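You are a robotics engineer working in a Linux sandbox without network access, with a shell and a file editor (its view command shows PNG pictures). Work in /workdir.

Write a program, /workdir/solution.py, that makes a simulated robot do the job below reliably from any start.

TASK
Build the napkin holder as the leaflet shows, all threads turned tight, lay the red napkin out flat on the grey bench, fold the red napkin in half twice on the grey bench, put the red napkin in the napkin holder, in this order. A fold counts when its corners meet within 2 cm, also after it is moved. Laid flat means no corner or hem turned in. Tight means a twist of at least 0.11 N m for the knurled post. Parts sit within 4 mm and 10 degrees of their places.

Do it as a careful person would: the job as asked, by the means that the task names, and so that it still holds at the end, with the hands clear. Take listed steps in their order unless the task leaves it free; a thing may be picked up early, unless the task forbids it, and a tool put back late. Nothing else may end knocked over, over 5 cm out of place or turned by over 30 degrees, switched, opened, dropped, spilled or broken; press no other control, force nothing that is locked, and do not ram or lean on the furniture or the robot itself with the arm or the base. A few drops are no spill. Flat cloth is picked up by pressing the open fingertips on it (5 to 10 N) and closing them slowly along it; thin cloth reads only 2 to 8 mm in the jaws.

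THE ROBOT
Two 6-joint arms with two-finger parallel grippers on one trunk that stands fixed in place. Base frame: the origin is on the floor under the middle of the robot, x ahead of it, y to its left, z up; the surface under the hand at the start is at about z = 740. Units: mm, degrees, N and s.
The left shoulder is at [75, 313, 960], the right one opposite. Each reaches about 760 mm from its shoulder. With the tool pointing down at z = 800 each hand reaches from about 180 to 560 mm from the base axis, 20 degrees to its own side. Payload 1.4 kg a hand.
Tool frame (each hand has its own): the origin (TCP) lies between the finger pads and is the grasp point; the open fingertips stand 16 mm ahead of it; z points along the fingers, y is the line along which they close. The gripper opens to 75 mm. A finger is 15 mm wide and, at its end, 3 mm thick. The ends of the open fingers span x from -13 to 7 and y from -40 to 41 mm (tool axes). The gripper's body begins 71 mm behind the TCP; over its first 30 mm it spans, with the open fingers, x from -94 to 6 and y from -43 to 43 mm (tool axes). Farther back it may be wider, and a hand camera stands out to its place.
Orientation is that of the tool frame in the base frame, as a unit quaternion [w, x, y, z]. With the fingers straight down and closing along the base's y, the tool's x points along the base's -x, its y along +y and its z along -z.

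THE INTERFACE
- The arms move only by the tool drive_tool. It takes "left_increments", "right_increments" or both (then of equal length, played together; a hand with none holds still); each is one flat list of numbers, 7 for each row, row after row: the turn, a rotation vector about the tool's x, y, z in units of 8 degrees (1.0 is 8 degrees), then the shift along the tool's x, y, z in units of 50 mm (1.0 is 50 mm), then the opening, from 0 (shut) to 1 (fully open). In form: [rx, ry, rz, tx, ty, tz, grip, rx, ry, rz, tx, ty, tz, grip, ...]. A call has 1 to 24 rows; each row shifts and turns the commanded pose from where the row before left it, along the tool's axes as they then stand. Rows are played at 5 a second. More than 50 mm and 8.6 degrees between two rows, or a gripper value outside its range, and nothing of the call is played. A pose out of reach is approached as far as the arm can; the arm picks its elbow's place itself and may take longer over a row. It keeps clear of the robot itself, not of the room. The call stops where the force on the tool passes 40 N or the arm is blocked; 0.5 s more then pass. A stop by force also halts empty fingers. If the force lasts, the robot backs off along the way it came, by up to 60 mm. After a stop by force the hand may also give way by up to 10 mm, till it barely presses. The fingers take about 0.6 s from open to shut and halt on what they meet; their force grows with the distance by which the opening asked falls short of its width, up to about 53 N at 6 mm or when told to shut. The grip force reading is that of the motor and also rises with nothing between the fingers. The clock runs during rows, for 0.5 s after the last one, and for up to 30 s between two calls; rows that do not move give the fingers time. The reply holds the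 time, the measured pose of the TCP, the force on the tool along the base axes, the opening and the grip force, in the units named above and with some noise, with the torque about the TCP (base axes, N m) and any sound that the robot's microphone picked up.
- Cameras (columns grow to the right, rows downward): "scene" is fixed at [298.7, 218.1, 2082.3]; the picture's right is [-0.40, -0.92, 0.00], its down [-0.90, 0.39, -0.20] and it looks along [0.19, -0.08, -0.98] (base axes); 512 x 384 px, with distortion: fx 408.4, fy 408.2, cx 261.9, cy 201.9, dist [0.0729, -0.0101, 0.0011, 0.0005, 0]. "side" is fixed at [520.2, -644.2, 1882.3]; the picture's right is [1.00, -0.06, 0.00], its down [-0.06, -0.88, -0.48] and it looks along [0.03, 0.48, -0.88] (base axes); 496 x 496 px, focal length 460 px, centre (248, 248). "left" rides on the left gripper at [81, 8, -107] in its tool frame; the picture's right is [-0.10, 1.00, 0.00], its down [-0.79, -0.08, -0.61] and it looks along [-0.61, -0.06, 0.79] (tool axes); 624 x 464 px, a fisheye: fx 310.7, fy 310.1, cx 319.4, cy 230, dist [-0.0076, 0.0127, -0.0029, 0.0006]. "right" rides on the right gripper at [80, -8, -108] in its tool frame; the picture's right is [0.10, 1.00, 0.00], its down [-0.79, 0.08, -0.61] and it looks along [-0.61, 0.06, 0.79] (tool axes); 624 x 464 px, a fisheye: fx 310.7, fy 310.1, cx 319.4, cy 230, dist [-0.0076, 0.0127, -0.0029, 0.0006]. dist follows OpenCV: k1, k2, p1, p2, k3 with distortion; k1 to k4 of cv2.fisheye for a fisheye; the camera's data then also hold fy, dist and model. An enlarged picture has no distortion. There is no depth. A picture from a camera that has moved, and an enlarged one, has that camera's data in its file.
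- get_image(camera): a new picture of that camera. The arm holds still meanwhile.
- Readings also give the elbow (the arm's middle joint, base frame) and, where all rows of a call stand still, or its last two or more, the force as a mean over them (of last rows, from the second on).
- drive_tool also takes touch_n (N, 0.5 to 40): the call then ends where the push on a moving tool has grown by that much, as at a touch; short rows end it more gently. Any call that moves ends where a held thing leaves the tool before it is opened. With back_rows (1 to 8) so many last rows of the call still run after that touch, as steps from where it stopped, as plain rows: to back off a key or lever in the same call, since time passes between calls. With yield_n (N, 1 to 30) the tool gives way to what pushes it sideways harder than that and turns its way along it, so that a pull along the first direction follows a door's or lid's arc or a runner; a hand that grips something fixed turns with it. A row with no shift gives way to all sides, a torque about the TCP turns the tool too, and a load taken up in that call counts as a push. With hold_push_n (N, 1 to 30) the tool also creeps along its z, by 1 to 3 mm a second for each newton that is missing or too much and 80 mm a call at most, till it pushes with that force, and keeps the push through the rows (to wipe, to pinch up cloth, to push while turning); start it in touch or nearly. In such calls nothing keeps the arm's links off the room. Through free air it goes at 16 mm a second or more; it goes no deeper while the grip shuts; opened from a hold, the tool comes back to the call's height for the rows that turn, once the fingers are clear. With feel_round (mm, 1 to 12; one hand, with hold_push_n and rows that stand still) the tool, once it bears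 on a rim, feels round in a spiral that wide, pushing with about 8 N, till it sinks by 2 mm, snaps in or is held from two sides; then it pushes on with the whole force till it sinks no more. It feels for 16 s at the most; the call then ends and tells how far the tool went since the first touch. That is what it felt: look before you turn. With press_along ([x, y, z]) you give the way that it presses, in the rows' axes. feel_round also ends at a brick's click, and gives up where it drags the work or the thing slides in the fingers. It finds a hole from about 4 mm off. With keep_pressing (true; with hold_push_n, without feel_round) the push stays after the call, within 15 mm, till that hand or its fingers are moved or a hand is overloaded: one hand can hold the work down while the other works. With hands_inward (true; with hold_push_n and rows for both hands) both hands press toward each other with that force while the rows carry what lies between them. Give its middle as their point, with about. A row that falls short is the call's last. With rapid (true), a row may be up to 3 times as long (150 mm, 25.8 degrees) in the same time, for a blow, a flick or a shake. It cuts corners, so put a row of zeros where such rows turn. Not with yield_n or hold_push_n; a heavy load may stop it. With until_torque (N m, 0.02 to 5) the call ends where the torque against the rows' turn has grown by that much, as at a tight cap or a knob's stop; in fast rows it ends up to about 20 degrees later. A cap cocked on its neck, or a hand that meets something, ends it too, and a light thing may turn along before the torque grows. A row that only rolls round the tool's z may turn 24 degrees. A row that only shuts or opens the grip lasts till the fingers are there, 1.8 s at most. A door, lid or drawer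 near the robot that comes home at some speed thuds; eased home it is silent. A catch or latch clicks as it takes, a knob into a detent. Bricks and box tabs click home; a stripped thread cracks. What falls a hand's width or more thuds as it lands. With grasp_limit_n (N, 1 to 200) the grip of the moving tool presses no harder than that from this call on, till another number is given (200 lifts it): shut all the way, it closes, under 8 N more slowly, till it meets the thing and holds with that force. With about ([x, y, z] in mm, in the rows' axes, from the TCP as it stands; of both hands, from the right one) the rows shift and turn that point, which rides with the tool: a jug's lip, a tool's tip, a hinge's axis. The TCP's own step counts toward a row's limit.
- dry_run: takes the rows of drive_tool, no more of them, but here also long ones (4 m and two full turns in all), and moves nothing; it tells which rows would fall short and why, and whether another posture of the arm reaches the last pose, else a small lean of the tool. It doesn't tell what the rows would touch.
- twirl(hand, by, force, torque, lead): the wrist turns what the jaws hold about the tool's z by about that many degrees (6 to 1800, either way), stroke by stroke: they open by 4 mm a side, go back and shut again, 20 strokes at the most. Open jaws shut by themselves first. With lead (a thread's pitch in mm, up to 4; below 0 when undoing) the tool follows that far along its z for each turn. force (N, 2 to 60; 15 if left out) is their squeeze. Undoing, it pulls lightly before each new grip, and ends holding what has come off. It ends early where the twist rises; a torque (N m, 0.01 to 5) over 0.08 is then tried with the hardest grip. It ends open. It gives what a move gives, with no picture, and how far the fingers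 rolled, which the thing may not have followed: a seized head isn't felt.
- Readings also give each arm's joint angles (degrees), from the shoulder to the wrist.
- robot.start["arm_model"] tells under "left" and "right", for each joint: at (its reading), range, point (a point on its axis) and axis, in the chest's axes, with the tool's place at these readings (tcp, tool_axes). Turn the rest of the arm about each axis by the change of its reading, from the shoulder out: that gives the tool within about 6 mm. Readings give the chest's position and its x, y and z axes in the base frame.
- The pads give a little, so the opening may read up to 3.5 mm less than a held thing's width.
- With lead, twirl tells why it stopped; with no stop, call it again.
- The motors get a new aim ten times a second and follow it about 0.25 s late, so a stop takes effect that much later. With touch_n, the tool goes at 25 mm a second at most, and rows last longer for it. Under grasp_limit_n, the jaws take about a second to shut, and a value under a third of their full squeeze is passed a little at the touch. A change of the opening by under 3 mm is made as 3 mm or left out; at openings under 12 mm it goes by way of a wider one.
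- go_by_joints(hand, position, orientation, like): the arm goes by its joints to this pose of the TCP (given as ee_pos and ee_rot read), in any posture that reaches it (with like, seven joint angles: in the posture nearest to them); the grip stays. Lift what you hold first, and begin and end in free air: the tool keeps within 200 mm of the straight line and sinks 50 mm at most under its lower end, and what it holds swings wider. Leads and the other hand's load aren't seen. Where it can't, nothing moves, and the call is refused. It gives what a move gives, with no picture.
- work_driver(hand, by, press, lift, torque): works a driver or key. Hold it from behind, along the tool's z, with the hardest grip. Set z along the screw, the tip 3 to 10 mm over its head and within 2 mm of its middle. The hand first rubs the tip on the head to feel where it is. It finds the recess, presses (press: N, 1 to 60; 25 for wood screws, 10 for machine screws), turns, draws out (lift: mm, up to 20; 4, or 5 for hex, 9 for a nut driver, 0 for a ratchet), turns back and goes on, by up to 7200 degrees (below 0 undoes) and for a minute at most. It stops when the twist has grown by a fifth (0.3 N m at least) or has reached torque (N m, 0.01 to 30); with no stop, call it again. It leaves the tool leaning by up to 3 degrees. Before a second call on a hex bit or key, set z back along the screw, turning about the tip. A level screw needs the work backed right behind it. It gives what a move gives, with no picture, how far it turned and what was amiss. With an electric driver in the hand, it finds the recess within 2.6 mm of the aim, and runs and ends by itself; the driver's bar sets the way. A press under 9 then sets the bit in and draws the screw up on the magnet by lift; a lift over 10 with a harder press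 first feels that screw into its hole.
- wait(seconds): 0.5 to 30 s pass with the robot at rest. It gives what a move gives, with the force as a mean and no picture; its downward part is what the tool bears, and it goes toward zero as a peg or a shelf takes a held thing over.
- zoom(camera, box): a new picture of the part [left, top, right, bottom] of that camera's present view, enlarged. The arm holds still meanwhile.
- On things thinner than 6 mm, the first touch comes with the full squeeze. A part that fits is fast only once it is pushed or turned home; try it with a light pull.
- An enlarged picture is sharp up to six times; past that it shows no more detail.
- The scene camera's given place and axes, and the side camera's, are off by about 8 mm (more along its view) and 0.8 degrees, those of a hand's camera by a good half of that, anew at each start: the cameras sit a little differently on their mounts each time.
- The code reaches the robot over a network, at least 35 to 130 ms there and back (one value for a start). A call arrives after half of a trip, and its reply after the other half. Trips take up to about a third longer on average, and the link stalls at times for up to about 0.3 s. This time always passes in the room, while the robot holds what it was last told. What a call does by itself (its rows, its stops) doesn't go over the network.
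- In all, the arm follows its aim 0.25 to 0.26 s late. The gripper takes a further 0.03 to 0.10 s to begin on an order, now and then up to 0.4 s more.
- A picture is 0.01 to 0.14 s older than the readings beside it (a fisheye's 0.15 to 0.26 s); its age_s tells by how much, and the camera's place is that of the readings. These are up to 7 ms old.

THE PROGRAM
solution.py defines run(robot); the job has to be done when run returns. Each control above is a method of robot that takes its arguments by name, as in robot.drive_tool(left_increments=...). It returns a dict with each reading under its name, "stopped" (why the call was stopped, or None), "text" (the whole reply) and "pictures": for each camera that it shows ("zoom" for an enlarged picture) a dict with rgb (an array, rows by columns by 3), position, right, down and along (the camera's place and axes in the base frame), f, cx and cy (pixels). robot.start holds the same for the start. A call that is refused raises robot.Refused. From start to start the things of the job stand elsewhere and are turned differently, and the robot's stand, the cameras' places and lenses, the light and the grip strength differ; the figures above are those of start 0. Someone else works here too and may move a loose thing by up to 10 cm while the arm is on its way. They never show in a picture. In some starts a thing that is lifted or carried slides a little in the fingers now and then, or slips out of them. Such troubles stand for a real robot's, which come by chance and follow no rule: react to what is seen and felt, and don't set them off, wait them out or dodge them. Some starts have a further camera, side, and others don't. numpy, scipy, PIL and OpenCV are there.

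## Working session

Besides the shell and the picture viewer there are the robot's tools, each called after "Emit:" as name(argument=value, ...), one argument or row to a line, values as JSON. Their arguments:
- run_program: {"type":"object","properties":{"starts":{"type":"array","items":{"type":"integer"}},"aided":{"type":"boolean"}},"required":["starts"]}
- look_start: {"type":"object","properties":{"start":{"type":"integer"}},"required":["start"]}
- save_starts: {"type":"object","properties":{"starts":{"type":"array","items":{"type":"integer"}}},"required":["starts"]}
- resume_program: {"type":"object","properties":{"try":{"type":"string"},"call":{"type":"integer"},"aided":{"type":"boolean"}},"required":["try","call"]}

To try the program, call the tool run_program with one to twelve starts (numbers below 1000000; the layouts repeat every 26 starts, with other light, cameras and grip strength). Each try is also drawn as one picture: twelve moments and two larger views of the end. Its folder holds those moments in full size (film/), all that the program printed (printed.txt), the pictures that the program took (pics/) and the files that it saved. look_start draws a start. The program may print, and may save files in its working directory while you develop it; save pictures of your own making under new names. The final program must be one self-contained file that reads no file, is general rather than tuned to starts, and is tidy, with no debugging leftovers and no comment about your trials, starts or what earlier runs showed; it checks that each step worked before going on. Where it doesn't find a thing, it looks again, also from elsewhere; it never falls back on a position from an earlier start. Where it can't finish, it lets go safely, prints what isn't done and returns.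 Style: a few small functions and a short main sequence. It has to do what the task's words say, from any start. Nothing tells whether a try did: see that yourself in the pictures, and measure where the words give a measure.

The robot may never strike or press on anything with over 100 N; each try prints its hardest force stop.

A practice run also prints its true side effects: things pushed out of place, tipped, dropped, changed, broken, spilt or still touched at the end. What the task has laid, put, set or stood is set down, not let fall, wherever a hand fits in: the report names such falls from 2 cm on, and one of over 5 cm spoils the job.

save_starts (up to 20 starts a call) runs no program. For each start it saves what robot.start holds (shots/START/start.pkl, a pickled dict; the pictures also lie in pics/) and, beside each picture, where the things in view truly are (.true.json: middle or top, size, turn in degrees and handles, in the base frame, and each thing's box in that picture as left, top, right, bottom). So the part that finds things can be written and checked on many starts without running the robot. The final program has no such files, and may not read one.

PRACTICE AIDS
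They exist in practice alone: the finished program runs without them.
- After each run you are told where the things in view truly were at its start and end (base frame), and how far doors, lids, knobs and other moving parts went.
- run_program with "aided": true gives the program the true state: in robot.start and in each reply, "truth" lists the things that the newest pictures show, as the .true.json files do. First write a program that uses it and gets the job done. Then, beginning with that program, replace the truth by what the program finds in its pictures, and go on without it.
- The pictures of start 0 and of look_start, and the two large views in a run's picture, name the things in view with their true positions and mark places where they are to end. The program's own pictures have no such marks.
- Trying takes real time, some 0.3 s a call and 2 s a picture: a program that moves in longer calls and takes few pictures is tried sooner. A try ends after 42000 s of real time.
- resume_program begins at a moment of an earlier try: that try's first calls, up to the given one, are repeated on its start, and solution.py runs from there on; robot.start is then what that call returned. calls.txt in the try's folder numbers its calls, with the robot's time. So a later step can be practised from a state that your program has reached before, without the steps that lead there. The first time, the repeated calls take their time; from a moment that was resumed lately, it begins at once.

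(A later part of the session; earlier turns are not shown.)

Emit:
run_program(
  starts=[54,55,80,81,106,107,132,133,158,159,184,185],
  aided=true,
)

```text
start 54: the program ran to its end; ended at 973 s after 627 calls; force stops 1, the hardest at 40 N; side effects: none; picture: runs/159_start54/film.png
truly, at the start (base frame, mm): napkin holder middle [501.0, -301.0, 752.0], turned -152.0 degrees; name plate middle [334.0, 392.0, 769.0], turned -69.0 degrees; wire rail middle [491.0, 491.0, 778.0], turned -69.0 degrees; knurled post middle [388.0, 492.0, 757.0], turned -115.0 degrees; wire rail middle [517.0, 426.0, 778.0], turned -69.0 degrees; knurled post middle [673.0, 387.0, 751.0], turned 4.0 degrees; red napkin middle [492.0, 147.0, 760.0], its own corners [[519.0, 202.0, 741.0], [597.0, 111.0, 741.0], [521.0, 47.0, 741.0], [347.0, 227.0, 741.0]], 24% lying open; grey bench top [648.0, 80.0, 740.0], turned -90.0 degrees; napkin holder top [501.0, -301.0, 752.0], turned -152.0 degrees; rail board middle [453.0, 439.0, 755.0], turned -69.0 degrees
truly, at the end (base frame, mm): napkin holder middle [501.0, -301.0, 752.0], turned -152.0 degrees; name plate middle [334.0, 392.0, 769.0], turned -69.0 degrees; wire rail middle [491.0, 491.0, 778.0], turned -69.0 degrees; knurled post middle [388.0, 492.0, 757.0], turned -115.0 degrees; wire rail middle [517.0, 426.0, 778.0], turned -69.0 degrees; knurled post middle [673.0, 387.0, 751.0], turned 4.0 degrees; red napkin middle [512.0, 72.0, 753.0], its own corners [[554.0, 49.0, 741.0], [534.0, -64.0, 741.0], [327.0, 111.0, 745.0], [521.0, 277.0, 741.0]], 38% lying open; grey bench top [648.0, 80.0, 740.0], turned -90.0 degrees; napkin holder top [501.0, -301.0, 752.0], turned -152.0 degrees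; rail board middle [453.0, 439.0, 755.0], turned -69.0 degrees; teal t-shirt middle [882.0, 250.0, 781.0], its own corners (two of the hem, then the upper outer ends) [[838.0, 114.0, 742.0], [863.0, 250.0, 741.0], [959.0, 164.0, 743.0], [803.0, 180.0, 741.0]], the middle of its top edge [891.0, 389.0, 749.0], 13% lying open; leaflet middle [884.0, -216.0, 873.0], turned -79.0 degrees

start 55: the program ran to its end; ended at 951 s after 578 calls; force stops 1, the hardest at 40 N; side effects: none; picture: runs/159_start55/film.png
truly, at the start (base frame, mm): napkin holder middle [508.0, -368.0, 752.0], turned 42.0 degrees; name plate middle [340.0, 391.0, 769.0], turned -103.0 degrees; wire rail middle [527.0, 383.0, 778.0], turned -103.0 degrees; knurled post middle [647.0, 407.0, 751.0], turned 43.0 degrees; wire rail middle [510.0, 315.0, 778.0], turned -103.0 degrees; knurled post middle [386.0, 378.0, 760.0], turned -58.0 degrees; red napkin middle [506.0, -6.0, 759.0], its own corners [[539.0, 16.0, 741.0], [593.0, -76.0, 742.0], [491.0, -103.0, 741.0], [377.0, 105.0, 741.0]], 24% lying open; grey bench top [648.0, -20.0, 740.0], turned -90.0 degrees; napkin holder top [508.0, -368.0, 752.0], turned 42.0 degrees; rail board middle [465.0, 361.0, 755.0], turned -103.0 degrees
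truly, at the end (base frame, mm): napkin holder middle [508.0, -368.0, 752.0], turned 42.0 degrees; name plate middle [340.0, 391.0, 769.0], turned -103.0 degrees; wire rail middle [527.0, 383.0, 778.0], turned -103.0 degrees; knurled post middle [647.0, 407.0, 751.0], turned 43.0 degrees; wire rail middle [510.0, 315.0, 778.0], turned -103.0 degrees; knurled post middle [386.0, 378.0, 760.0], turned -58.0 degrees; red napkin middle [430.0, 63.0, 744.0], its own corners [[251.0, 141.0, 741.0], [269.0, 166.0, 741.0], [575.0, 134.0, 741.0], [546.0, 145.0, 758.0]], 41% lying open; grey bench top [648.0, -20.0, 740.0], turned -90.0 degrees; napkin holder top [508.0, -368.0, 752.0], turned 42.0 degrees; rail board middle [465.0, 361.0, 755.0], turned -103.0 degrees; teal t-shirt middle [882.0, 150.0, 781.0], its own corners (two of the hem, then the upper outer ends) [[838.0, 14.0, 742.0], [863.0, 150.0, 741.0], [959.0, 64.0, 743.0], [803.0, 80.0, 741.0]], the middle of its top edge [891.0, 289.0, 749.0], 13% lying open

start 80: the program ran to its end; ended at 898 s after 569 calls; force stops 1, the hardest at 42 N; side effects: none; picture: runs/159_start80/film.png
truly, at the start (base frame, mm): napkin holder middle [501.0, -301.0, 752.0], turned -152.0 degrees; name plate middle [334.0, 392.0, 769.0], turned -69.0 degrees; wire rail middle [491.0, 491.0, 778.0], turned -69.0 degrees; knurled post middle [388.0, 492.0, 757.0], turned -115.0 degrees; wire rail middle [517.0, 426.0, 778.0], turned -69.0 degrees; knurled post middle [673.0, 387.0, 751.0], turned 4.0 degrees; red napkin middle [492.0, 147.0, 760.0], its own corners [[519.0, 202.0, 741.0], [597.0, 111.0, 741.0], [521.0, 47.0, 741.0], [347.0, 227.0, 741.0]], 24% lying open; grey bench top [648.0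, 80.0, 740.0], turned -90.0 degrees; napkin holder top [501.0, -301.0, 752.0], turned -152.0 degrees; rail board middle [453.0, 439.0, 755.0], turned -69.0 degrees
truly, at the end (base frame, mm): napkin holder middle [501.0, -301.0, 752.0], turned -152.0 degrees; name plate middle [334.0, 392.0, 769.0], turned -69.0 degrees; wire rail middle [491.0, 491.0, 778.0], turned -69.0 degrees; knurled post middle [388.0, 492.0, 757.0], turned -115.0 degrees; wire rail middle [517.0, 426.0, 778.0], turned -69.0 degrees; knurled post middle [673.0, 387.0, 751.0], turned 4.0 degrees; red napkin middle [567.0, 73.0, 753.0], its own corners [[534.0, -93.0, 741.0], [624.0, 80.0, 742.0], [524.0, 283.0, 741.0], [565.0, 22.0, 749.0]], 24% lying open; grey bench top [648.0, 80.0, 740.0], turned -90.0 degrees; napkin holder top [501.0, -301.0, 752.0], turned -152.0 degrees; rail board middle [453.0, 439.0, 755.0], turned -69.0 degrees; teal t-shirt middle [882.0, 250.0, 781.0], its own corners (two of the hem, then the upper outer ends) [[838.0, 114.0, 742.0], [863.0, 250.0, 741.0], [959.0, 164.0, 743.0], [803.0, 180.0, 741.0]], the middle of its top edge [891.0, 389.0, 749.0], 13% lying open; leaflet middle [884.0, -216.0, 873.0], turned -79.0 degrees

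start 81: the program ran to its end; ended at 1081 s after 643 calls; force stops 0; side effects: none; picture: runs/159_start81/film.png
truly, at the start (base frame, mm): napkin holder middle [508.0, -368.0, 752.0], turned 42.0 degrees; name plate middle [340.0, 391.0, 769.0], turned -103.0 degrees; wire rail middle [527.0, 383.0, 778.0], turned -103.0 degrees; knurled post middle [647.0, 407.0, 751.0], turned 43.0 degrees; wire rail middle [510.0, 315.0, 778.0], turned -103.0 degrees; knurled post middle [386.0, 378.0, 760.0], turned -58.0 degrees; red napkin middle [506.0, -6.0, 759.0], its own corners [[539.0, 16.0, 741.0], [593.0, -76.0, 742.0], [491.0, -103.0, 741.0], [377.0, 105.0, 741.0]], 24% lying open; grey bench top [648.0, -20.0, 740.0], turned -90.0 degrees; napkin holder top [508.0, -368.0, 752.0], turned 42.0 degrees; rail board middle [465.0, 361.0, 755.0], turned -103.0 degrees
truly, at the end (base frame, mm): napkin holder middle [508.0, -368.0, 752.0], turned 42.0 degrees; name plate middle [340.0, 391.0, 769.0], turned -103.0 degrees; wire rail middle [527.0, 383.0, 778.0], turned -103.0 degrees; knurled post middle [647.0, 407.0, 751.0], turned 43.0 degrees; wire rail middle [510.0, 315.0, 778.0], turned -103.0 degrees; knurled post middle [386.0, 378.0, 760.0], turned -58.0 degrees; red napkin middle [458.0, 49.0, 742.0], its own corners [[635.0, 240.0, 741.0], [269.0, 228.0, 742.0], [279.0, -140.0, 741.0], [636.0, -121.0, 752.0]], 96% lying open; grey bench top [648.0, -20.0, 740.0], turned -90.0 degrees; napkin holder top [508.0, -368.0, 752.0], turned 42.0 degrees; rail board middle [465.0, 361.0, 755.0], turned -103.0 degrees

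start 106: the program ran to its end; ended at 902 s after 538 calls; force stops 0; side effects: none; picture: runs/159_start106/film.png
truly, at the start (base frame, mm): napkin holder middle [501.0, -301.0, 752.0], turned -152.0 degrees; name plate middle [334.0, 392.0, 769.0], turned -69.0 degrees; wire rail middle [491.0, 491.0, 778.0], turned -69.0 degrees; knurled post middle [388.0, 492.0, 757.0], turned -115.0 degrees; wire rail middle [517.0, 426.0, 778.0], turned -69.0 degrees; knurled post middle [673.0, 387.0, 751.0], turned 4.0 degrees; red napkin middle [492.0, 147.0, 760.0], its own corners [[519.0, 202.0, 741.0], [597.0, 111.0, 741.0], [521.0, 47.0, 741.0], [347.0, 227.0, 741.0]], 24% lying open; grey bench top [648.0, 80.0, 740.0], turned -90.0 degrees; napkin holder top [501.0, -301.0, 752.0], turned -152.0 degrees; rail board middle [453.0, 439.0, 755.0], turned -69.0 degrees
truly, at the end (base frame, mm): napkin holder middle [501.0, -301.0, 752.0], turned -152.0 degrees; name plate middle [334.0, 392.0, 769.0], turned -69.0 degrees; wire rail middle [491.0, 491.0, 778.0], turned -69.0 degrees; knurled post middle [388.0, 492.0, 757.0], turned -115.0 degrees; wire rail middle [517.0, 426.0, 778.0], turned -69.0 degrees; knurled post middle [673.0, 387.0, 751.0], turned 4.0 degrees; red napkin middle [459.0, 106.0, 742.0], its own corners [[278.0, -80.0, 741.0], [632.0, -71.0, 752.0], [644.0, 287.0, 741.0], [277.0, 293.0, 742.0]], 97% lying open; grey bench top [648.0, 80.0, 740.0], turned -90.0 degrees; napkin holder top [501.0, -301.0, 752.0], turned -152.0 degrees; rail board middle [453.0, 439.0, 755.0], turned -69.0 degrees

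start 107: the program ran to its end; ended at 903 s after 562 calls; force stops 0; side effects: none; picture: runs/159_start107/film.png
truly, at the start (base frame, mm): napkin holder middle [508.0, -368.0, 752.0], turned 42.0 degrees; name plate middle [340.0, 391.0, 769.0], turned -103.0 degrees; wire rail middle [527.0, 383.0, 778.0], turned -103.0 degrees; knurled post middle [647.0, 407.0, 751.0], turned 43.0 degrees; wire rail middle [510.0, 315.0, 778.0], turned -103.0 degrees; knurled post middle [386.0, 378.0, 760.0], turned -58.0 degrees; red napkin middle [506.0, -6.0, 759.0], its own corners [[539.0, 16.0, 741.0], [593.0, -76.0, 742.0], [491.0, -103.0, 741.0], [377.0, 105.0, 741.0]], 24% lying open; grey bench top [648.0, -20.0, 740.0], turned -90.0 degrees; napkin holder top [508.0, -368.0, 752.0], turned 42.0 degrees; rail board middle [465.0, 361.0, 755.0], turned -103.0 degrees
truly, at the end (base frame, mm): napkin holder middle [508.0, -368.0, 752.0], turned 42.0 degrees; name plate middle [340.0, 391.0, 769.0], turned -103.0 degrees; wire rail middle [527.0, 383.0, 778.0], turned -103.0 degrees; knurled post middle [647.0, 407.0, 751.0], turned 43.0 degrees; wire rail middle [510.0, 315.0, 778.0], turned -103.0 degrees; knurled post middle [386.0, 378.0, 760.0], turned -58.0 degrees; red napkin middle [415.0, 99.0, 743.0], its own corners [[512.0, 182.0, 745.0], [503.0, 193.0, 741.0], [501.0, 197.0, 741.0], [469.0, 202.0, 741.0]], 26% lying open; grey bench top [648.0, -20.0, 740.0], turned -90.0 degrees; napkin holder top [508.0, -368.0, 752.0], turned 42.0 degrees; rail board middle [465.0, 361.0, 755.0], turned -103.0 degrees

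start 132: the program ran to its end; ended at 951 s after 578 calls; force stops 3, the hardest at 54 N; side effects: none; picture: runs/159_start132/film.png
truly, at the start (base frame, mm): napkin holder middle [501.0, -301.0, 752.0], turned -152.0 degrees; name plate middle [334.0, 392.0, 769.0], turned -69.0 degrees; wire rail middle [491.0, 491.0, 778.0], turned -69.0 degrees; knurled post middle [388.0, 492.0, 757.0], turned -115.0 degrees; wire rail middle [517.0, 426.0, 778.0], turned -69.0 degrees; knurled post middle [673.0, 387.0, 751.0], turned 4.0 degrees; red napkin middle [492.0, 147.0, 760.0], its own corners [[519.0, 202.0, 741.0], [597.0, 111.0, 741.0], [521.0, 47.0, 741.0], [347.0, 227.0, 741.0]], 24% lying open; grey bench top [648.0, 80.0, 740.0], turned -90.0 degrees; napkin holder top [501.0, -301.0, 752.0], turned -152.0 degrees; rail board middle [453.0, 439.0, 755.0], turned -69.0 degrees
truly, at the end (base frame, mm): napkin holder middle [501.0, -301.0, 752.0], turned -152.0 degrees; wire rail middle [491.0, 491.0, 778.0], turned -69.0 degrees; knurled post middle [388.0, 492.0, 757.0], turned -115.0 degrees; wire rail middle [517.0, 426.0, 778.0], turned -69.0 degrees; knurled post middle [673.0, 387.0, 751.0], turned 4.0 degrees; red napkin middle [446.0, 92.0, 745.0], its own corners [[524.0, -56.0, 748.0], [296.0, -63.0, 741.0], [283.0, 290.0, 743.0], [536.0, 253.0, 742.0]], 75% lying open; grey bench top [648.0, 80.0, 740.0], turned -90.0 degrees; napkin holder top [501.0, -301.0, 752.0], turned -152.0 degrees; rail board middle [453.0, 439.0, 755.0], turned -69.0 degrees; teal t-shirt middle [882.0, 250.0, 781.0], its own corners (two of the hem, then the upper outer ends) [[838.0, 114.0, 742.0], [863.0, 250.0, 741.0], [959.0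, 164.0, 743.0], [803.0, 180.0, 741.0]], the middle of its top edge [891.0, 389.0, 749.0], 13% lying open; leaflet middle [884.0, -216.0, 873.0], turned -79.0 degrees

start 133: the program ran to its end; ended at 1142 s after 689 calls; force stops 4, the hardest at 48 N; side effects: none; picture: runs/159_start133/film.png
truly, at the start (base frame, mm): napkin holder middle [508.0, -368.0, 752.0], turned 42.0 degrees; name plate middle [340.0, 391.0, 769.0], turned -103.0 degrees; wire rail middle [527.0, 383.0, 778.0], turned -103.0 degrees; knurled post middle [647.0, 407.0, 751.0], turned 43.0 degrees; wire rail middle [510.0, 315.0, 778.0], turned -103.0 degrees; knurled post middle [386.0, 378.0, 760.0], turned -58.0 degrees; red napkin middle [506.0, -6.0, 759.0], its own corners [[539.0, 16.0, 741.0], [593.0, -76.0, 742.0], [491.0, -103.0, 741.0], [377.0, 105.0, 741.0]], 24% lying open; grey bench top [648.0, -20.0, 740.0], turned -90.0 degrees; napkin holder top [508.0, -368.0, 752.0], turned 42.0 degrees; rail board middle [465.0, 361.0, 755.0], turned -103.0 degrees
truly, at the end (base frame, mm): napkin holder middle [508.0, -368.0, 752.0], turned 42.0 degrees; name plate middle [340.0, 391.0, 769.0], turned -103.0 degrees; wire rail middle [527.0, 383.0, 778.0], turned -103.0 degrees; knurled post middle [647.0, 407.0, 751.0], turned 43.0 degrees; wire rail middle [510.0, 315.0, 778.0], turned -103.0 degrees; knurled post middle [386.0, 378.0, 760.0], turned -58.0 degrees; red napkin middle [468.0, 20.0, 746.0], its own corners [[303.0, 185.0, 741.0], [335.0, -98.0, 741.0], [542.0, -115.0, 761.0], [551.0, 160.0, 742.0]], 58% lying open; grey bench top [648.0, -20.0, 740.0], turned -90.0 degrees; napkin holder top [508.0, -368.0, 752.0], turned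 42.0 degrees; rail board middle [465.0, 361.0, 755.0], turned -103.0 degrees; teal t-shirt middle [882.0, 150.0, 781.0], its own corners (two of the hem, then the upper outer ends) [[838.0, 14.0, 742.0], [863.0, 150.0, 741.0], [959.0, 64.0, 743.0], [803.0, 80.0, 741.0]], the middle of its top edge [891.0, 289.0, 749.0], 13% lying open; leaflet middle [873.0, -332.0, 873.0], turned -89.0 degrees

start 158: the program ran to its end; ended at 992 s after 604 calls; force stops 0; side effects: none; picture: runs/159_start158/film.png
truly, at the start (base frame, mm): napkin holder middle [501.0, -301.0, 752.0], turned -152.0 degrees; name plate middle [334.0, 392.0, 769.0], turned -69.0 degrees; wire rail middle [491.0, 491.0, 778.0], turned -69.0 degrees; knurled post middle [388.0, 492.0, 757.0], turned -115.0 degrees; wire rail middle [517.0, 426.0, 778.0], turned -69.0 degrees; knurled post middle [673.0, 387.0, 751.0], turned 4.0 degrees; red napkin middle [492.0, 147.0, 760.0], its own corners [[519.0, 202.0, 741.0], [597.0, 111.0, 741.0], [521.0, 47.0, 741.0], [347.0, 227.0, 741.0]], 24% lying open; grey bench top [648.0, 80.0, 740.0], turned -90.0 degrees; napkin holder top [501.0, -301.0, 752.0], turned -152.0 degrees; rail board middle [453.0, 439.0, 755.0], turned -69.0 degrees
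truly, at the end (base frame, mm): napkin holder middle [501.0, -301.0, 752.0], turned -152.0 degrees; name plate middle [334.0, 392.0, 769.0], turned -69.0 degrees; wire rail middle [491.0, 491.0, 778.0], turned -69.0 degrees; knurled post middle [388.0, 492.0, 757.0], turned -115.0 degrees; wire rail middle [517.0, 426.0, 778.0], turned -69.0 degrees; knurled post middle [673.0, 387.0, 751.0], turned 4.0 degrees; red napkin middle [509.0, 109.0, 747.0], its own corners [[535.0, -113.0, 741.0], [410.0, 124.0, 741.0], [559.0, 303.0, 741.0], [371.0, 110.0, 743.0]], 37% lying open; grey bench top [648.0, 80.0, 740.0], turned -90.0 degrees; napkin holder top [501.0, -301.0, 752.0], turned -152.0 degrees; rail board middle [453.0, 439.0, 755.0], turned -69.0 degrees; teal t-shirt middle [882.0, 250.0, 781.0], its own corners (two of the hem, then the upper outer ends) [[838.0, 114.0, 742.0], [863.0, 250.0, 741.0], [959.0, 164.0, 743.0], [803.0, 180.0, 741.0]], the middle of its top edge [891.0, 389.0, 749.0], 13% lying open; leaflet middle [884.0, -216.0, 873.0], turned -79.0 degrees

start 159: the program ran to its end; ended at 979 s after 638 calls; force stops 0; side effects: none; picture: runs/159_start159/film.png
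truly, at the start (base frame, mm): napkin holder middle [508.0, -368.0, 752.0], turned 42.0 degrees; name plate middle [340.0, 391.0, 769.0], turned -103.0 degrees; wire rail middle [527.0, 383.0, 778.0], turned -103.0 degrees; knurled post middle [647.0, 407.0, 751.0], turned 43.0 degrees; wire rail middle [510.0, 315.0, 778.0], turned -103.0 degrees; knurled post middle [386.0, 378.0, 760.0], turned -58.0 degrees; red napkin middle [506.0, -6.0, 759.0], its own corners [[539.0, 16.0, 741.0], [593.0, -76.0, 742.0], [491.0, -103.0, 741.0], [377.0, 105.0, 741.0]], 24% lying open; grey bench top [648.0, -20.0, 740.0], turned -90.0 degrees; napkin holder top [508.0, -368.0, 752.0], turned 42.0 degrees; rail board middle [465.0, 361.0, 755.0], turned -103.0 degrees
truly, at the end (base frame, mm): napkin holder middle [508.0, -368.0, 752.0], turned 42.0 degrees; name plate middle [340.0, 391.0, 769.0], turned -103.0 degrees; wire rail middle [527.0, 383.0, 778.0], turned -103.0 degrees; knurled post middle [647.0, 407.0, 751.0], turned 43.0 degrees; wire rail middle [510.0, 315.0, 778.0], turned -103.0 degrees; knurled post middle [386.0, 378.0, 760.0], turned -58.0 degrees; red napkin middle [449.0, 45.0, 743.0], its own corners [[275.0, -148.0, 741.0], [636.0, -132.0, 741.0], [621.0, 241.0, 741.0], [281.0, 216.0, 741.0]], 91% lying open; grey bench top [648.0, -20.0, 740.0], turned -90.0 degrees; napkin holder top [508.0, -368.0, 752.0], turned 42.0 degrees; rail board middle [465.0, 361.0, 755.0], turned -103.0 degrees

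start 184: the program ran to its end; ended at 846 s after 501 calls; force stops 0; side effects: none; picture: runs/159_start184/film.png
truly, at the start (base frame, mm): napkin holder middle [501.0, -301.0, 752.0], turned -152.0 degrees; name plate middle [334.0, 392.0, 769.0], turned -69.0 degrees; wire rail middle [491.0, 491.0, 778.0], turned -69.0 degrees; knurled post middle [388.0, 492.0, 757.0], turned -115.0 degrees; wire rail middle [517.0, 426.0, 778.0], turned -69.0 degrees; knurled post middle [673.0, 387.0, 751.0], turned 4.0 degrees; red napkin middle [492.0, 147.0, 760.0], its own corners [[519.0, 202.0, 741.0], [597.0, 111.0, 741.0], [521.0, 47.0, 741.0], [347.0, 227.0, 741.0]], 24% lying open; grey bench top [648.0, 80.0, 740.0], turned -90.0 degrees; napkin holder top [501.0, -301.0, 752.0], turned -152.0 degrees; rail board middle [453.0, 439.0, 755.0], turned -69.0 degrees
truly, at the end (base frame, mm): napkin holder middle [501.0, -301.0, 752.0], turned -152.0 degrees; name plate middle [334.0, 392.0, 769.0], turned -69.0 degrees; wire rail middle [491.0, 491.0, 778.0], turned -69.0 degrees; knurled post middle [388.0, 492.0, 757.0], turned -115.0 degrees; wire rail middle [517.0, 426.0, 778.0], turned -69.0 degrees; knurled post middle [673.0, 387.0, 751.0], turned 4.0 degrees; red napkin middle [579.0, 64.0, 756.0], its own corners [[673.0, 8.0, 741.0], [600.0, 197.0, 752.0], [672.0, 51.0, 741.0], [613.0, 27.0, 747.0]], 19% lying open; grey bench top [648.0, 80.0, 740.0], turned -90.0 degrees; napkin holder top [501.0, -301.0, 752.0], turned -152.0 degrees; rail board middle [453.0, 439.0, 755.0], turned -69.0 degrees; teal t-shirt middle [882.0, 250.0, 781.0], its own corners (two of the hem, then the upper outer ends) [[838.0, 114.0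, 742.0], [863.0, 250.0, 741.0], [959.0, 164.0, 743.0], [803.0, 180.0, 741.0]], the middle of its top edge [891.0, 389.0, 749.0], 13% lying open; leaflet middle [884.0, -216.0, 873.0], turned -79.0 degrees

start 185: the program ran to its end; ended at 1054 s after 633 calls; force stops 3, the hardest at 40 N; side effects: none; picture: runs/159_start185/film.png
truly, at the start (base frame, mm): napkin holder middle [508.0, -368.0, 752.0], turned 42.0 degrees; name plate middle [340.0, 391.0, 769.0], turned -103.0 degrees; wire rail middle [527.0, 383.0, 778.0], turned -103.0 degrees; knurled post middle [647.0, 407.0, 751.0], turned 43.0 degrees; wire rail middle [510.0, 315.0, 778.0], turned -103.0 degrees; knurled post middle [386.0, 378.0, 760.0], turned -58.0 degrees; red napkin middle [506.0, -6.0, 759.0], its own corners [[539.0, 16.0, 741.0], [593.0, -76.0, 742.0], [491.0, -103.0, 741.0], [377.0, 105.0, 741.0]], 24% lying open; grey bench top [648.0, -20.0, 740.0], turned -90.0 degrees; napkin holder top [508.0, -368.0, 752.0], turned 42.0 degrees; rail board middle [465.0, 361.0, 755.0], turned -103.0 degrees
truly, at the end (base frame, mm): napkin holder middle [508.0, -368.0, 752.0], turned 42.0 degrees; name plate middle [340.0, 391.0, 769.0], turned -103.0 degrees; wire rail middle [527.0, 383.0, 778.0], turned -103.0 degrees; knurled post middle [647.0, 407.0, 751.0], turned 43.0 degrees; wire rail middle [510.0, 315.0, 778.0], turned -103.0 degrees; knurled post middle [386.0, 378.0, 760.0], turned -58.0 degrees; red napkin middle [371.0, 39.0, 742.0], its own corners [[439.0, -156.0, 741.0], [477.0, 217.0, 741.0], [475.0, 206.0, 742.0], [433.0, -154.0, 742.0]], 49% lying open; grey bench top [648.0, -20.0, 740.0], turned -90.0 degrees; napkin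 holder top [508.0, -368.0, 752.0], turned 42.0 degrees; rail board middle [465.0, 361.0, 755.0], turned -103.0 degrees
```

```bash
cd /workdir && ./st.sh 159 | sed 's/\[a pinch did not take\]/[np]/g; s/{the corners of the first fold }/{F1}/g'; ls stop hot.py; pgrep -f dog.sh
```

```text
21:41
106: 1:24 r 2:69 H 3:98 B FLAT9 4:98 F 5:(1,5) b0,1,-1 w 7:(3,9) b5,4,-0 T 9:(3,8) b6,3,-1 F 10:<48> e49 {gap} 11:<48> u 12:(20,29) r 13:(8,9) H 14:(5,8) r 15:(5,10) r 16:47 r 17:45 r 18:53 r 19:57 H END | 72min
107: 1:24 r 2:74 H 3:99 C FLAT10 4:99 F 5:(3,6) b-0,-1,-1 w 7:(2,8) b1,6,-3 T 9:(3,7) b2,6,-2 F 10:<16> e15 11:<16> R 12:<13> e13 DONE 13:<13> u 14:45 r 15:32 r 16:38 H 17:93 s 18:95 A FLAT57 19:95 F 20:(4,13) b0,-2,-1 w 22:(14,18) b5,9,8 T 24:(13,18) b6,11,10 F END | 69min
132: 1:24 r 2:70 H 3:98 A FLAT13 4:98 F 5:(1,7) b0,-1,0 w 7:(4,14) b9,10,3 T 9:(4,12) b8,7,1 F 10:<12> e15 11:<12> R 12:<18> e22 13:<18> R 14:<18> e21 15:<18> R 16:<24> e31 {gap} 17:<24> u 18:51 r 19:61 r 20:60 r 21:60 r 22:60 r 23:54 r 24:52 r END | 70min
133: 1:24 r 2:69 H 3:91 s 4:94 s 5:97 s 6:97 s 7:99 B FLAT11 8:99 F 9:(4,11) b1,-2,-3 w 11:(6,18) b6,7,-2 T 13:(6,17) b7,7,-2 F 14:<18> e25 15:<18> R [np] 16:<19> R 17:(4,42) e91 {gap} 18:(4,42) u 19:44 H 20:77 s 21:75 s 22:77 r 23:56 H 24:96 s 25:99 C FLAT47 26:99 F 27:(1,19) b-1,-0,-0 w 29:(9,20) b6,6,-1 T 31:(8,19) b6,7,-0 F 32:<23> e14 33:<23> R 34:<26> e11 DONE 35:<26> u 36:50 r END | 71min
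158: 1:24 r 2:80 H 3:100 C FLAT11 4:100 F 5:(4,9) b0,-1,0 w 7:(4,13) b6,6,1 T 9:(4,13) b5,5,1 F 10:29 e115 {gap} 11:29 u 12:50 r 13:43 r 14:78 H 15:97 s 16:98 s 17:99 A FLAT45 18:99 F 19:(5,6) b-2,1,-1 w 21:(8,22) b11,6,3 T 23:(7,21) b11,5,2 F 24:<9> e14 25:<9> R 26:<8> e13 DONE 27:<8> u 28:56 r END | 69min
159: 1:24 r 2:69 H 3:94 s 4:100 A FLAT10 5:100 F 6:(2,4) b0,0,-0 w 8:(1,4) b1,0,-1 w 10:(3,5) b1,1,-1 w 12:(6,19) b14,9,-2 T 14:(6,17) b13,9,-1 F 15:<12> e14 16:<12> R 17:<16> e10 DONE 18:<16> u 19:46 r 20:57 H 21:98 B FLAT41 22:98 F 23:(15,33) b1,9,24 [the corners of the first fol] {F1} 25:(15,33) u [np] 26:(22,35) H 27:50 r 28:74 H END | 69min
184: 1:24 r 2:37 r 3:34 r 4:59 H 5:94 s 6:98 B FLAT26 7:98 F 8:(6,19) b-3,-1,-0 w 10:(14,22) b4,2,1 w 12:(21,31) b11,7,11 T 14:(22,30) b13,7,12 F 15:30 e100 {gap} 16:30 u 17:16 r 18:17 r END | 75min
185: 1:24 r 2:72 H 3:100 C FLAT10 4:100 F 5:(5,6) b0,-1,-1 w 7:(6,7) b1,1,-1 w 9:(16,21) b15,15,12 T 11:(16,21) b14,16,11 F 12:<14> e23 13:<14> R 14:<13> e19 15:<13> R 16:<14> e17 DONE 17:<14> u 18:47 H 19:75 s 20:81 s 21:80 r [np] 22:81 r 23:69 H 24:95 s 25:98 A FLAT59 26:98 F 27:(2,10) b-0,-2,-1 w 29:(5,10) b-1,2,3 w END | 69min
54: 1:24 r 2:77 H 3:99 A FLAT9 4:99 F 5:(5,10) b1,0,0 w 7:(10,15) b12,11,4 T 9:(10,14) b11,11,4 F 10:<16> e10 11:<16> R 12:<13> e12 DONE 13:<13> u 14:50 H 15:67 r 16:45 H 17:97 B FLAT44 18:97 F 19:(1,4) b0,-0,-0 w 21:(4,12) b10,8,-0 T 23:(5,10) b11,7,1 F 24:<17> e16 25:<17> R 26:<13> e12 DONE 27:<13> u 28:53 r END | 72min
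55: 1:24 r 2:72 H 3:93 s 4:97 B FLAT12 5:97 F 6:(3,14) b-1,-1,-2 w 8:(5,16) b6,7,-2 T 10:(5,16) b5,5,-2 F 11:<23> e21 12:<23> R 13:24 e31 {gap} 14:24 u 15:20 r 16:50 r 17:77 H 18:97 s 19:97 C FLAT52 20:97 F 21:(2,8) b-0,-0,-1 w 23:(9,18) b14,8,-1 T 25:(11,19) b14,8,-1 F 26:<49> e60 {gap} 27:<49> u END | 70min
80: 1:24 r 2:77 H 3:99 C FLAT9 4:99 F 5:(6,12) b-1,-1,1 w 7:(9,12) b4,2,-1 w 9:(14,22) b10,16,2 T 11:(13,22) b12,18,1 F 12:<23> e31 13:<23> R 14:<59> e32 {gap} 15:<59> u 16:18 r 17:25 r 18:41 r 19:55 r 20:22 r 21:21 r END | 72min
81: 1:24 r 2:69 H 3:97 A FLAT11 4:97 F 5:(2,8) b0,-1,-1 w 7:(1,7) b2,0,-1 w 9:(5,8) b5,6,1 T 11:(5,7) b4,6,1 F 12:(4,28) e142 {gap} 13:(4,28) u 14:41 H 15:62 r 16:70 H 17:87 s 18:96 s 19:99 s 20:98 s 21:98 H 22:91 s 23:98 s 24:100 s 25:100 s 26:100 r 27:74 r 28:76 H END | 70minls: cannot access 'stop': No such file or directory
ls: cannot access 'hot.py': No such file or directory
```

```bash
cd /workdir && cat > dev/f2log.py <<'E'
import re,glob,sys
for f in sorted(glob.glob(f'/workdir/runs/{sys.argv[1]}_start*/log.txt')):
    L=open(f).read().split('\n'); s=f.split('start')[1].split('/')[0]; var=''
    for i,l in enumerate(L):
        if re.fullmatch('STORY [A-E]',l): var=l[-1]
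        if l=='STORY T':
            j=i
            while j<len(L) and L[j]!='STORY F': j+=1
            if j>=len(L): continue
            name=[x for x in L[i:j] if re.match(r'STORY \d',x)][-1][6:]; st=[x for x in L[i:j] if 'strip' in x][-1]
            out=[]; k=j+1
            while k<len(L) and not L[k].startswith('STORY'):
                x=L[k].split()
                if 'pinched' in L[k]: out.append(f'{x[1][0].upper()}{x[5]}/{x[7]}')
                if 'seen' in L[k]: out.append(re.sub(r'.*\[ *(\S+) +(\S+)\] (....).*',r'(\1,\2 \3)',L[k]))
                if 'ST hang' in L[k]: out.append('\n      '+L[k][3:-12])
                if 'ST laid' in L[k]: out.append('|'+L[k][7:-18])
                if 'stopped' in L[k]: out.append('STOP')
                k+=1
            print(s,var,name,' '.join('%.0f'%float(v) for v in re.findall(r'-?[\d.]+',st)),'|',*out)
E
./py dev/f2log.py 159
```

```text
106 B 9:(3,8) 193 378 6 4 -1 3 1 | (-4,0 0.99) (4,17 0.85) L0.0/0.0 R1.6/1.4 (11,-9 0.89) L3.8/-4.7 
      hang  22  49 x   3   23   25  -10 y  82   73   62   84 z-182 -180 -189 -163 |  17  48 x 189  189  198  162 y  76   69   55   8
107 C 9:(3,7) 193 379 2 6 -2 5 1 | (-4,-2 0.99) (1,9 0.82) L5.1/1.3 R1.6/1.6 (-1,2 0.92) L4.3/1.3 
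      hang   9  33 x -17    9    9  -23 y  85   78   76   82 z-178 -176 -171 -172 |   6  16 x 172  173  169  158 y  95   92   88   9
107 A 24:(13,18) 192 381 6 10 10 12 0 | (-4,-2 0.99) (4,18 0.80) L3.5/-4.3 R1.6/1.1 
      hang  28  66 x  21   -8  -19  -29 y  59   76   85   90 z-185 -180 -180 -154
132 A 9:(4,12) 191 376 8 7 1 5 2 | (-4,-1 0.99) (5,14 0.86) L3.0/1.7 R1.9/-1.2 
      hang  14  35 x -22    1    3  -32 y  72   74   66   64 z-185 -184 -178 -180 |   5  12 x 172  172  167  160 y  99   98   98   9
133 B 13:(6,17) 190 378 7 7 -2 7 2 | (-3,-1 0.99) (2,10 0.87) L3.1/-1.8 R1.9/3.5 
      hang  20  39 x  -4   14   16  -22 y  91   87   71   79 z-181 -179 -168 -172 |  10  18 x 169  169  158  152 y  97   93   83   9
133 C 31:(8,19) 191 378 6 8 -0 5 3 | (-4,-2 0.99) (6,18 0.82) L3.1/0.9 R3.7/3.7 
      hang  21  45 x  14   -8  -21  -31 y  87   76   89   83 z-166 -166 -177 -171 |  12  23 x 161  153  165  152 y  94   79   98   9
158 C 9:(4,13) 193 382 5 5 1 8 2 | (-4,0 0.99) (4,12 0.85) STOP L0.0/0.0 R2.3/1.2 (-9,6 0.94) L2.3/3.3 
      hang  68 161 x   9   43   17  -36 y -65   -6   88   85 z-209 -209 -170 -170 |  52 174 x 225  229  166  156 y -67  -15   97   9
158 A 23:(7,21) 191 383 11 5 2 2 7 | (-4,-1 0.99) (1,11 0.83) L4.2/1.5 R2.7/-6.5 
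      hang  19  41 x   4   20  -19  -14 y  82   81   76   87 z-175 -164 -174 -177 |   5   9 x 174  168  166  174 y  80   82   80   8
159 A 14:(6,17) 192 377 14 9 -1 8 1 | (-4,0 0.99) (1,7 0.83) L3.8/0.7 R1.7/0.5 
      hang  12  40 x -14   17   18  -21 y  85   83   79   76 z-179 -176 -168 -175 |   6  12 x 169  171  165  162 y  94   98   93   9
184 B 14:(22,30) 192 383 13 7 12 0 11 | (-6,-3 0.97) (0,7 0.82) L1.9/11.0 R2.3/-3.5 (2,5 0.83) L2.3/9.6 (-10,10 0.81) L6.1/3.7 (0,9 0.77) L1.5/4.5 
      hang  65 156 x -67  -10    1    2 y  93   66   32  -33 z-147 -170 -209 -209 |  67 165 x 116  149  196  189 y 117   86   38  -3
185 C 11:(16,21) 194 379 14 16 11 9 2 | (-4,-2 0.99) (2,7 0.79) L2.1/-0.5 R3.6/2.3 
      hang  17  49 x -17   21   19  -27 y  83   80   65   70 z-180 -175 -173 -177 |  10  14 x 171  171  169  162 y  92   92   78   8
54 A 9:(10,14) 193 377 11 11 4 6 4 | (-5,0 0.99) (4,10 0.84) L3.5/2.3 R2.9/1.7 
      hang  14  35 x -15    5   12  -23 y  94   92   89   85 z-174 -173 -165 -166 |   8  16 x 178  178  174  162 y  88   88   85   8
54 B 23:(5,10) 194 374 10 7 0 6 2 | (-4,0 0.99) (1,8 0.80) L3.2/3.9 R2.9/0.4 
      hang   9  22 x  -8  -14  -22  -29 y  84   80   84   80 z-172 -181 -184 -179 |   8  17 x 168  175  176  159 y  92   90   93   9
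55 B 10:(5,16) 194 372 5 5 -2 2 1 | (-2,0 0.99) (2,9 0.86) L2.2/0.2 R1.6/3.2 
      hang  24  49 x -13   22   14  -25 y  91   85   70   73 z-179 -173 -160 -169 |   5  23 x 166  165  152  149 y  98   97   86   8
55 C 25:(11,19) 192 371 14 8 -1 -1 2 | (-1,1 0.99) (1,6 0.75) L3.8/-2.8 R2.0/-5.0 
      hang  26  69 x -25  -27   18   24 y  80   94   53   61 z-169 -157 -190 -166 |  17  49 x 148  142  180  157 y  89  105   74   8
80 C 11:(13,22) 201 375 12 18 1 8 2 | (-3,-5 0.98) (5,15 0.80) L2.3/1.5 R1.8/24.8 (-3,14 0.81) R1.8/-12.5 (-3,13 0.81) R1.8/-11.2 (-4,12 0.75) R2.1/-6.6 
      hang  23  56 x -25   20   17  -35 y  88   81   59   73 z-177 -176 -170 -177 |  13  23 x 161  164  153  150 y  50   56   41   3
81 A 11:(5,7) 192 379 4 6 1 3 0 | (-3,1 0.99) (-4,10 0.87) STOP L0.0/0.0 R1.9/12.1 (18,-1 0.82) (-9,9 0.87) L2.1/-2.4 R1.7/-0.6 
      hang  13 146 x  -7   47   47  -19 y  39  121  121   33 z-209 -119 -113 -209 |  28 138 x 222  144  141  196 y   5  119  116   -
```

```bash
cd /workdir/dev && rm -f ../a.png && ../py jp.py 159 6 0.9 "(170,70,470,330)" 106/n09_before_left 106/n09_shut_left 106/n09_hang_left 158/n09_before_left 158/n09_shut_left 158/n09_hang_left 81/n11_before_left 81/n11_shut_left 81/n11_hang_left 184/n14_before_left 184/n14_shut_left 184/n14_hang_left 55/n25_before_left 55/n25_shut_left 55/n25_hang_left 107/n24_before_left 107/n24_shut_left 107/n24_hang_left 132/n09_before_left 132/n09_shut_left 132/n09_hang_left 158/n23_before_left 158/n23_shut_left 158/n23_hang_left 159/n14_before_left 159/n14_shut_left 159/n14_hang_left 54/n09_before_left 54/n09_shut_left 54/n09_hang_left
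```

```text
(no output)
```

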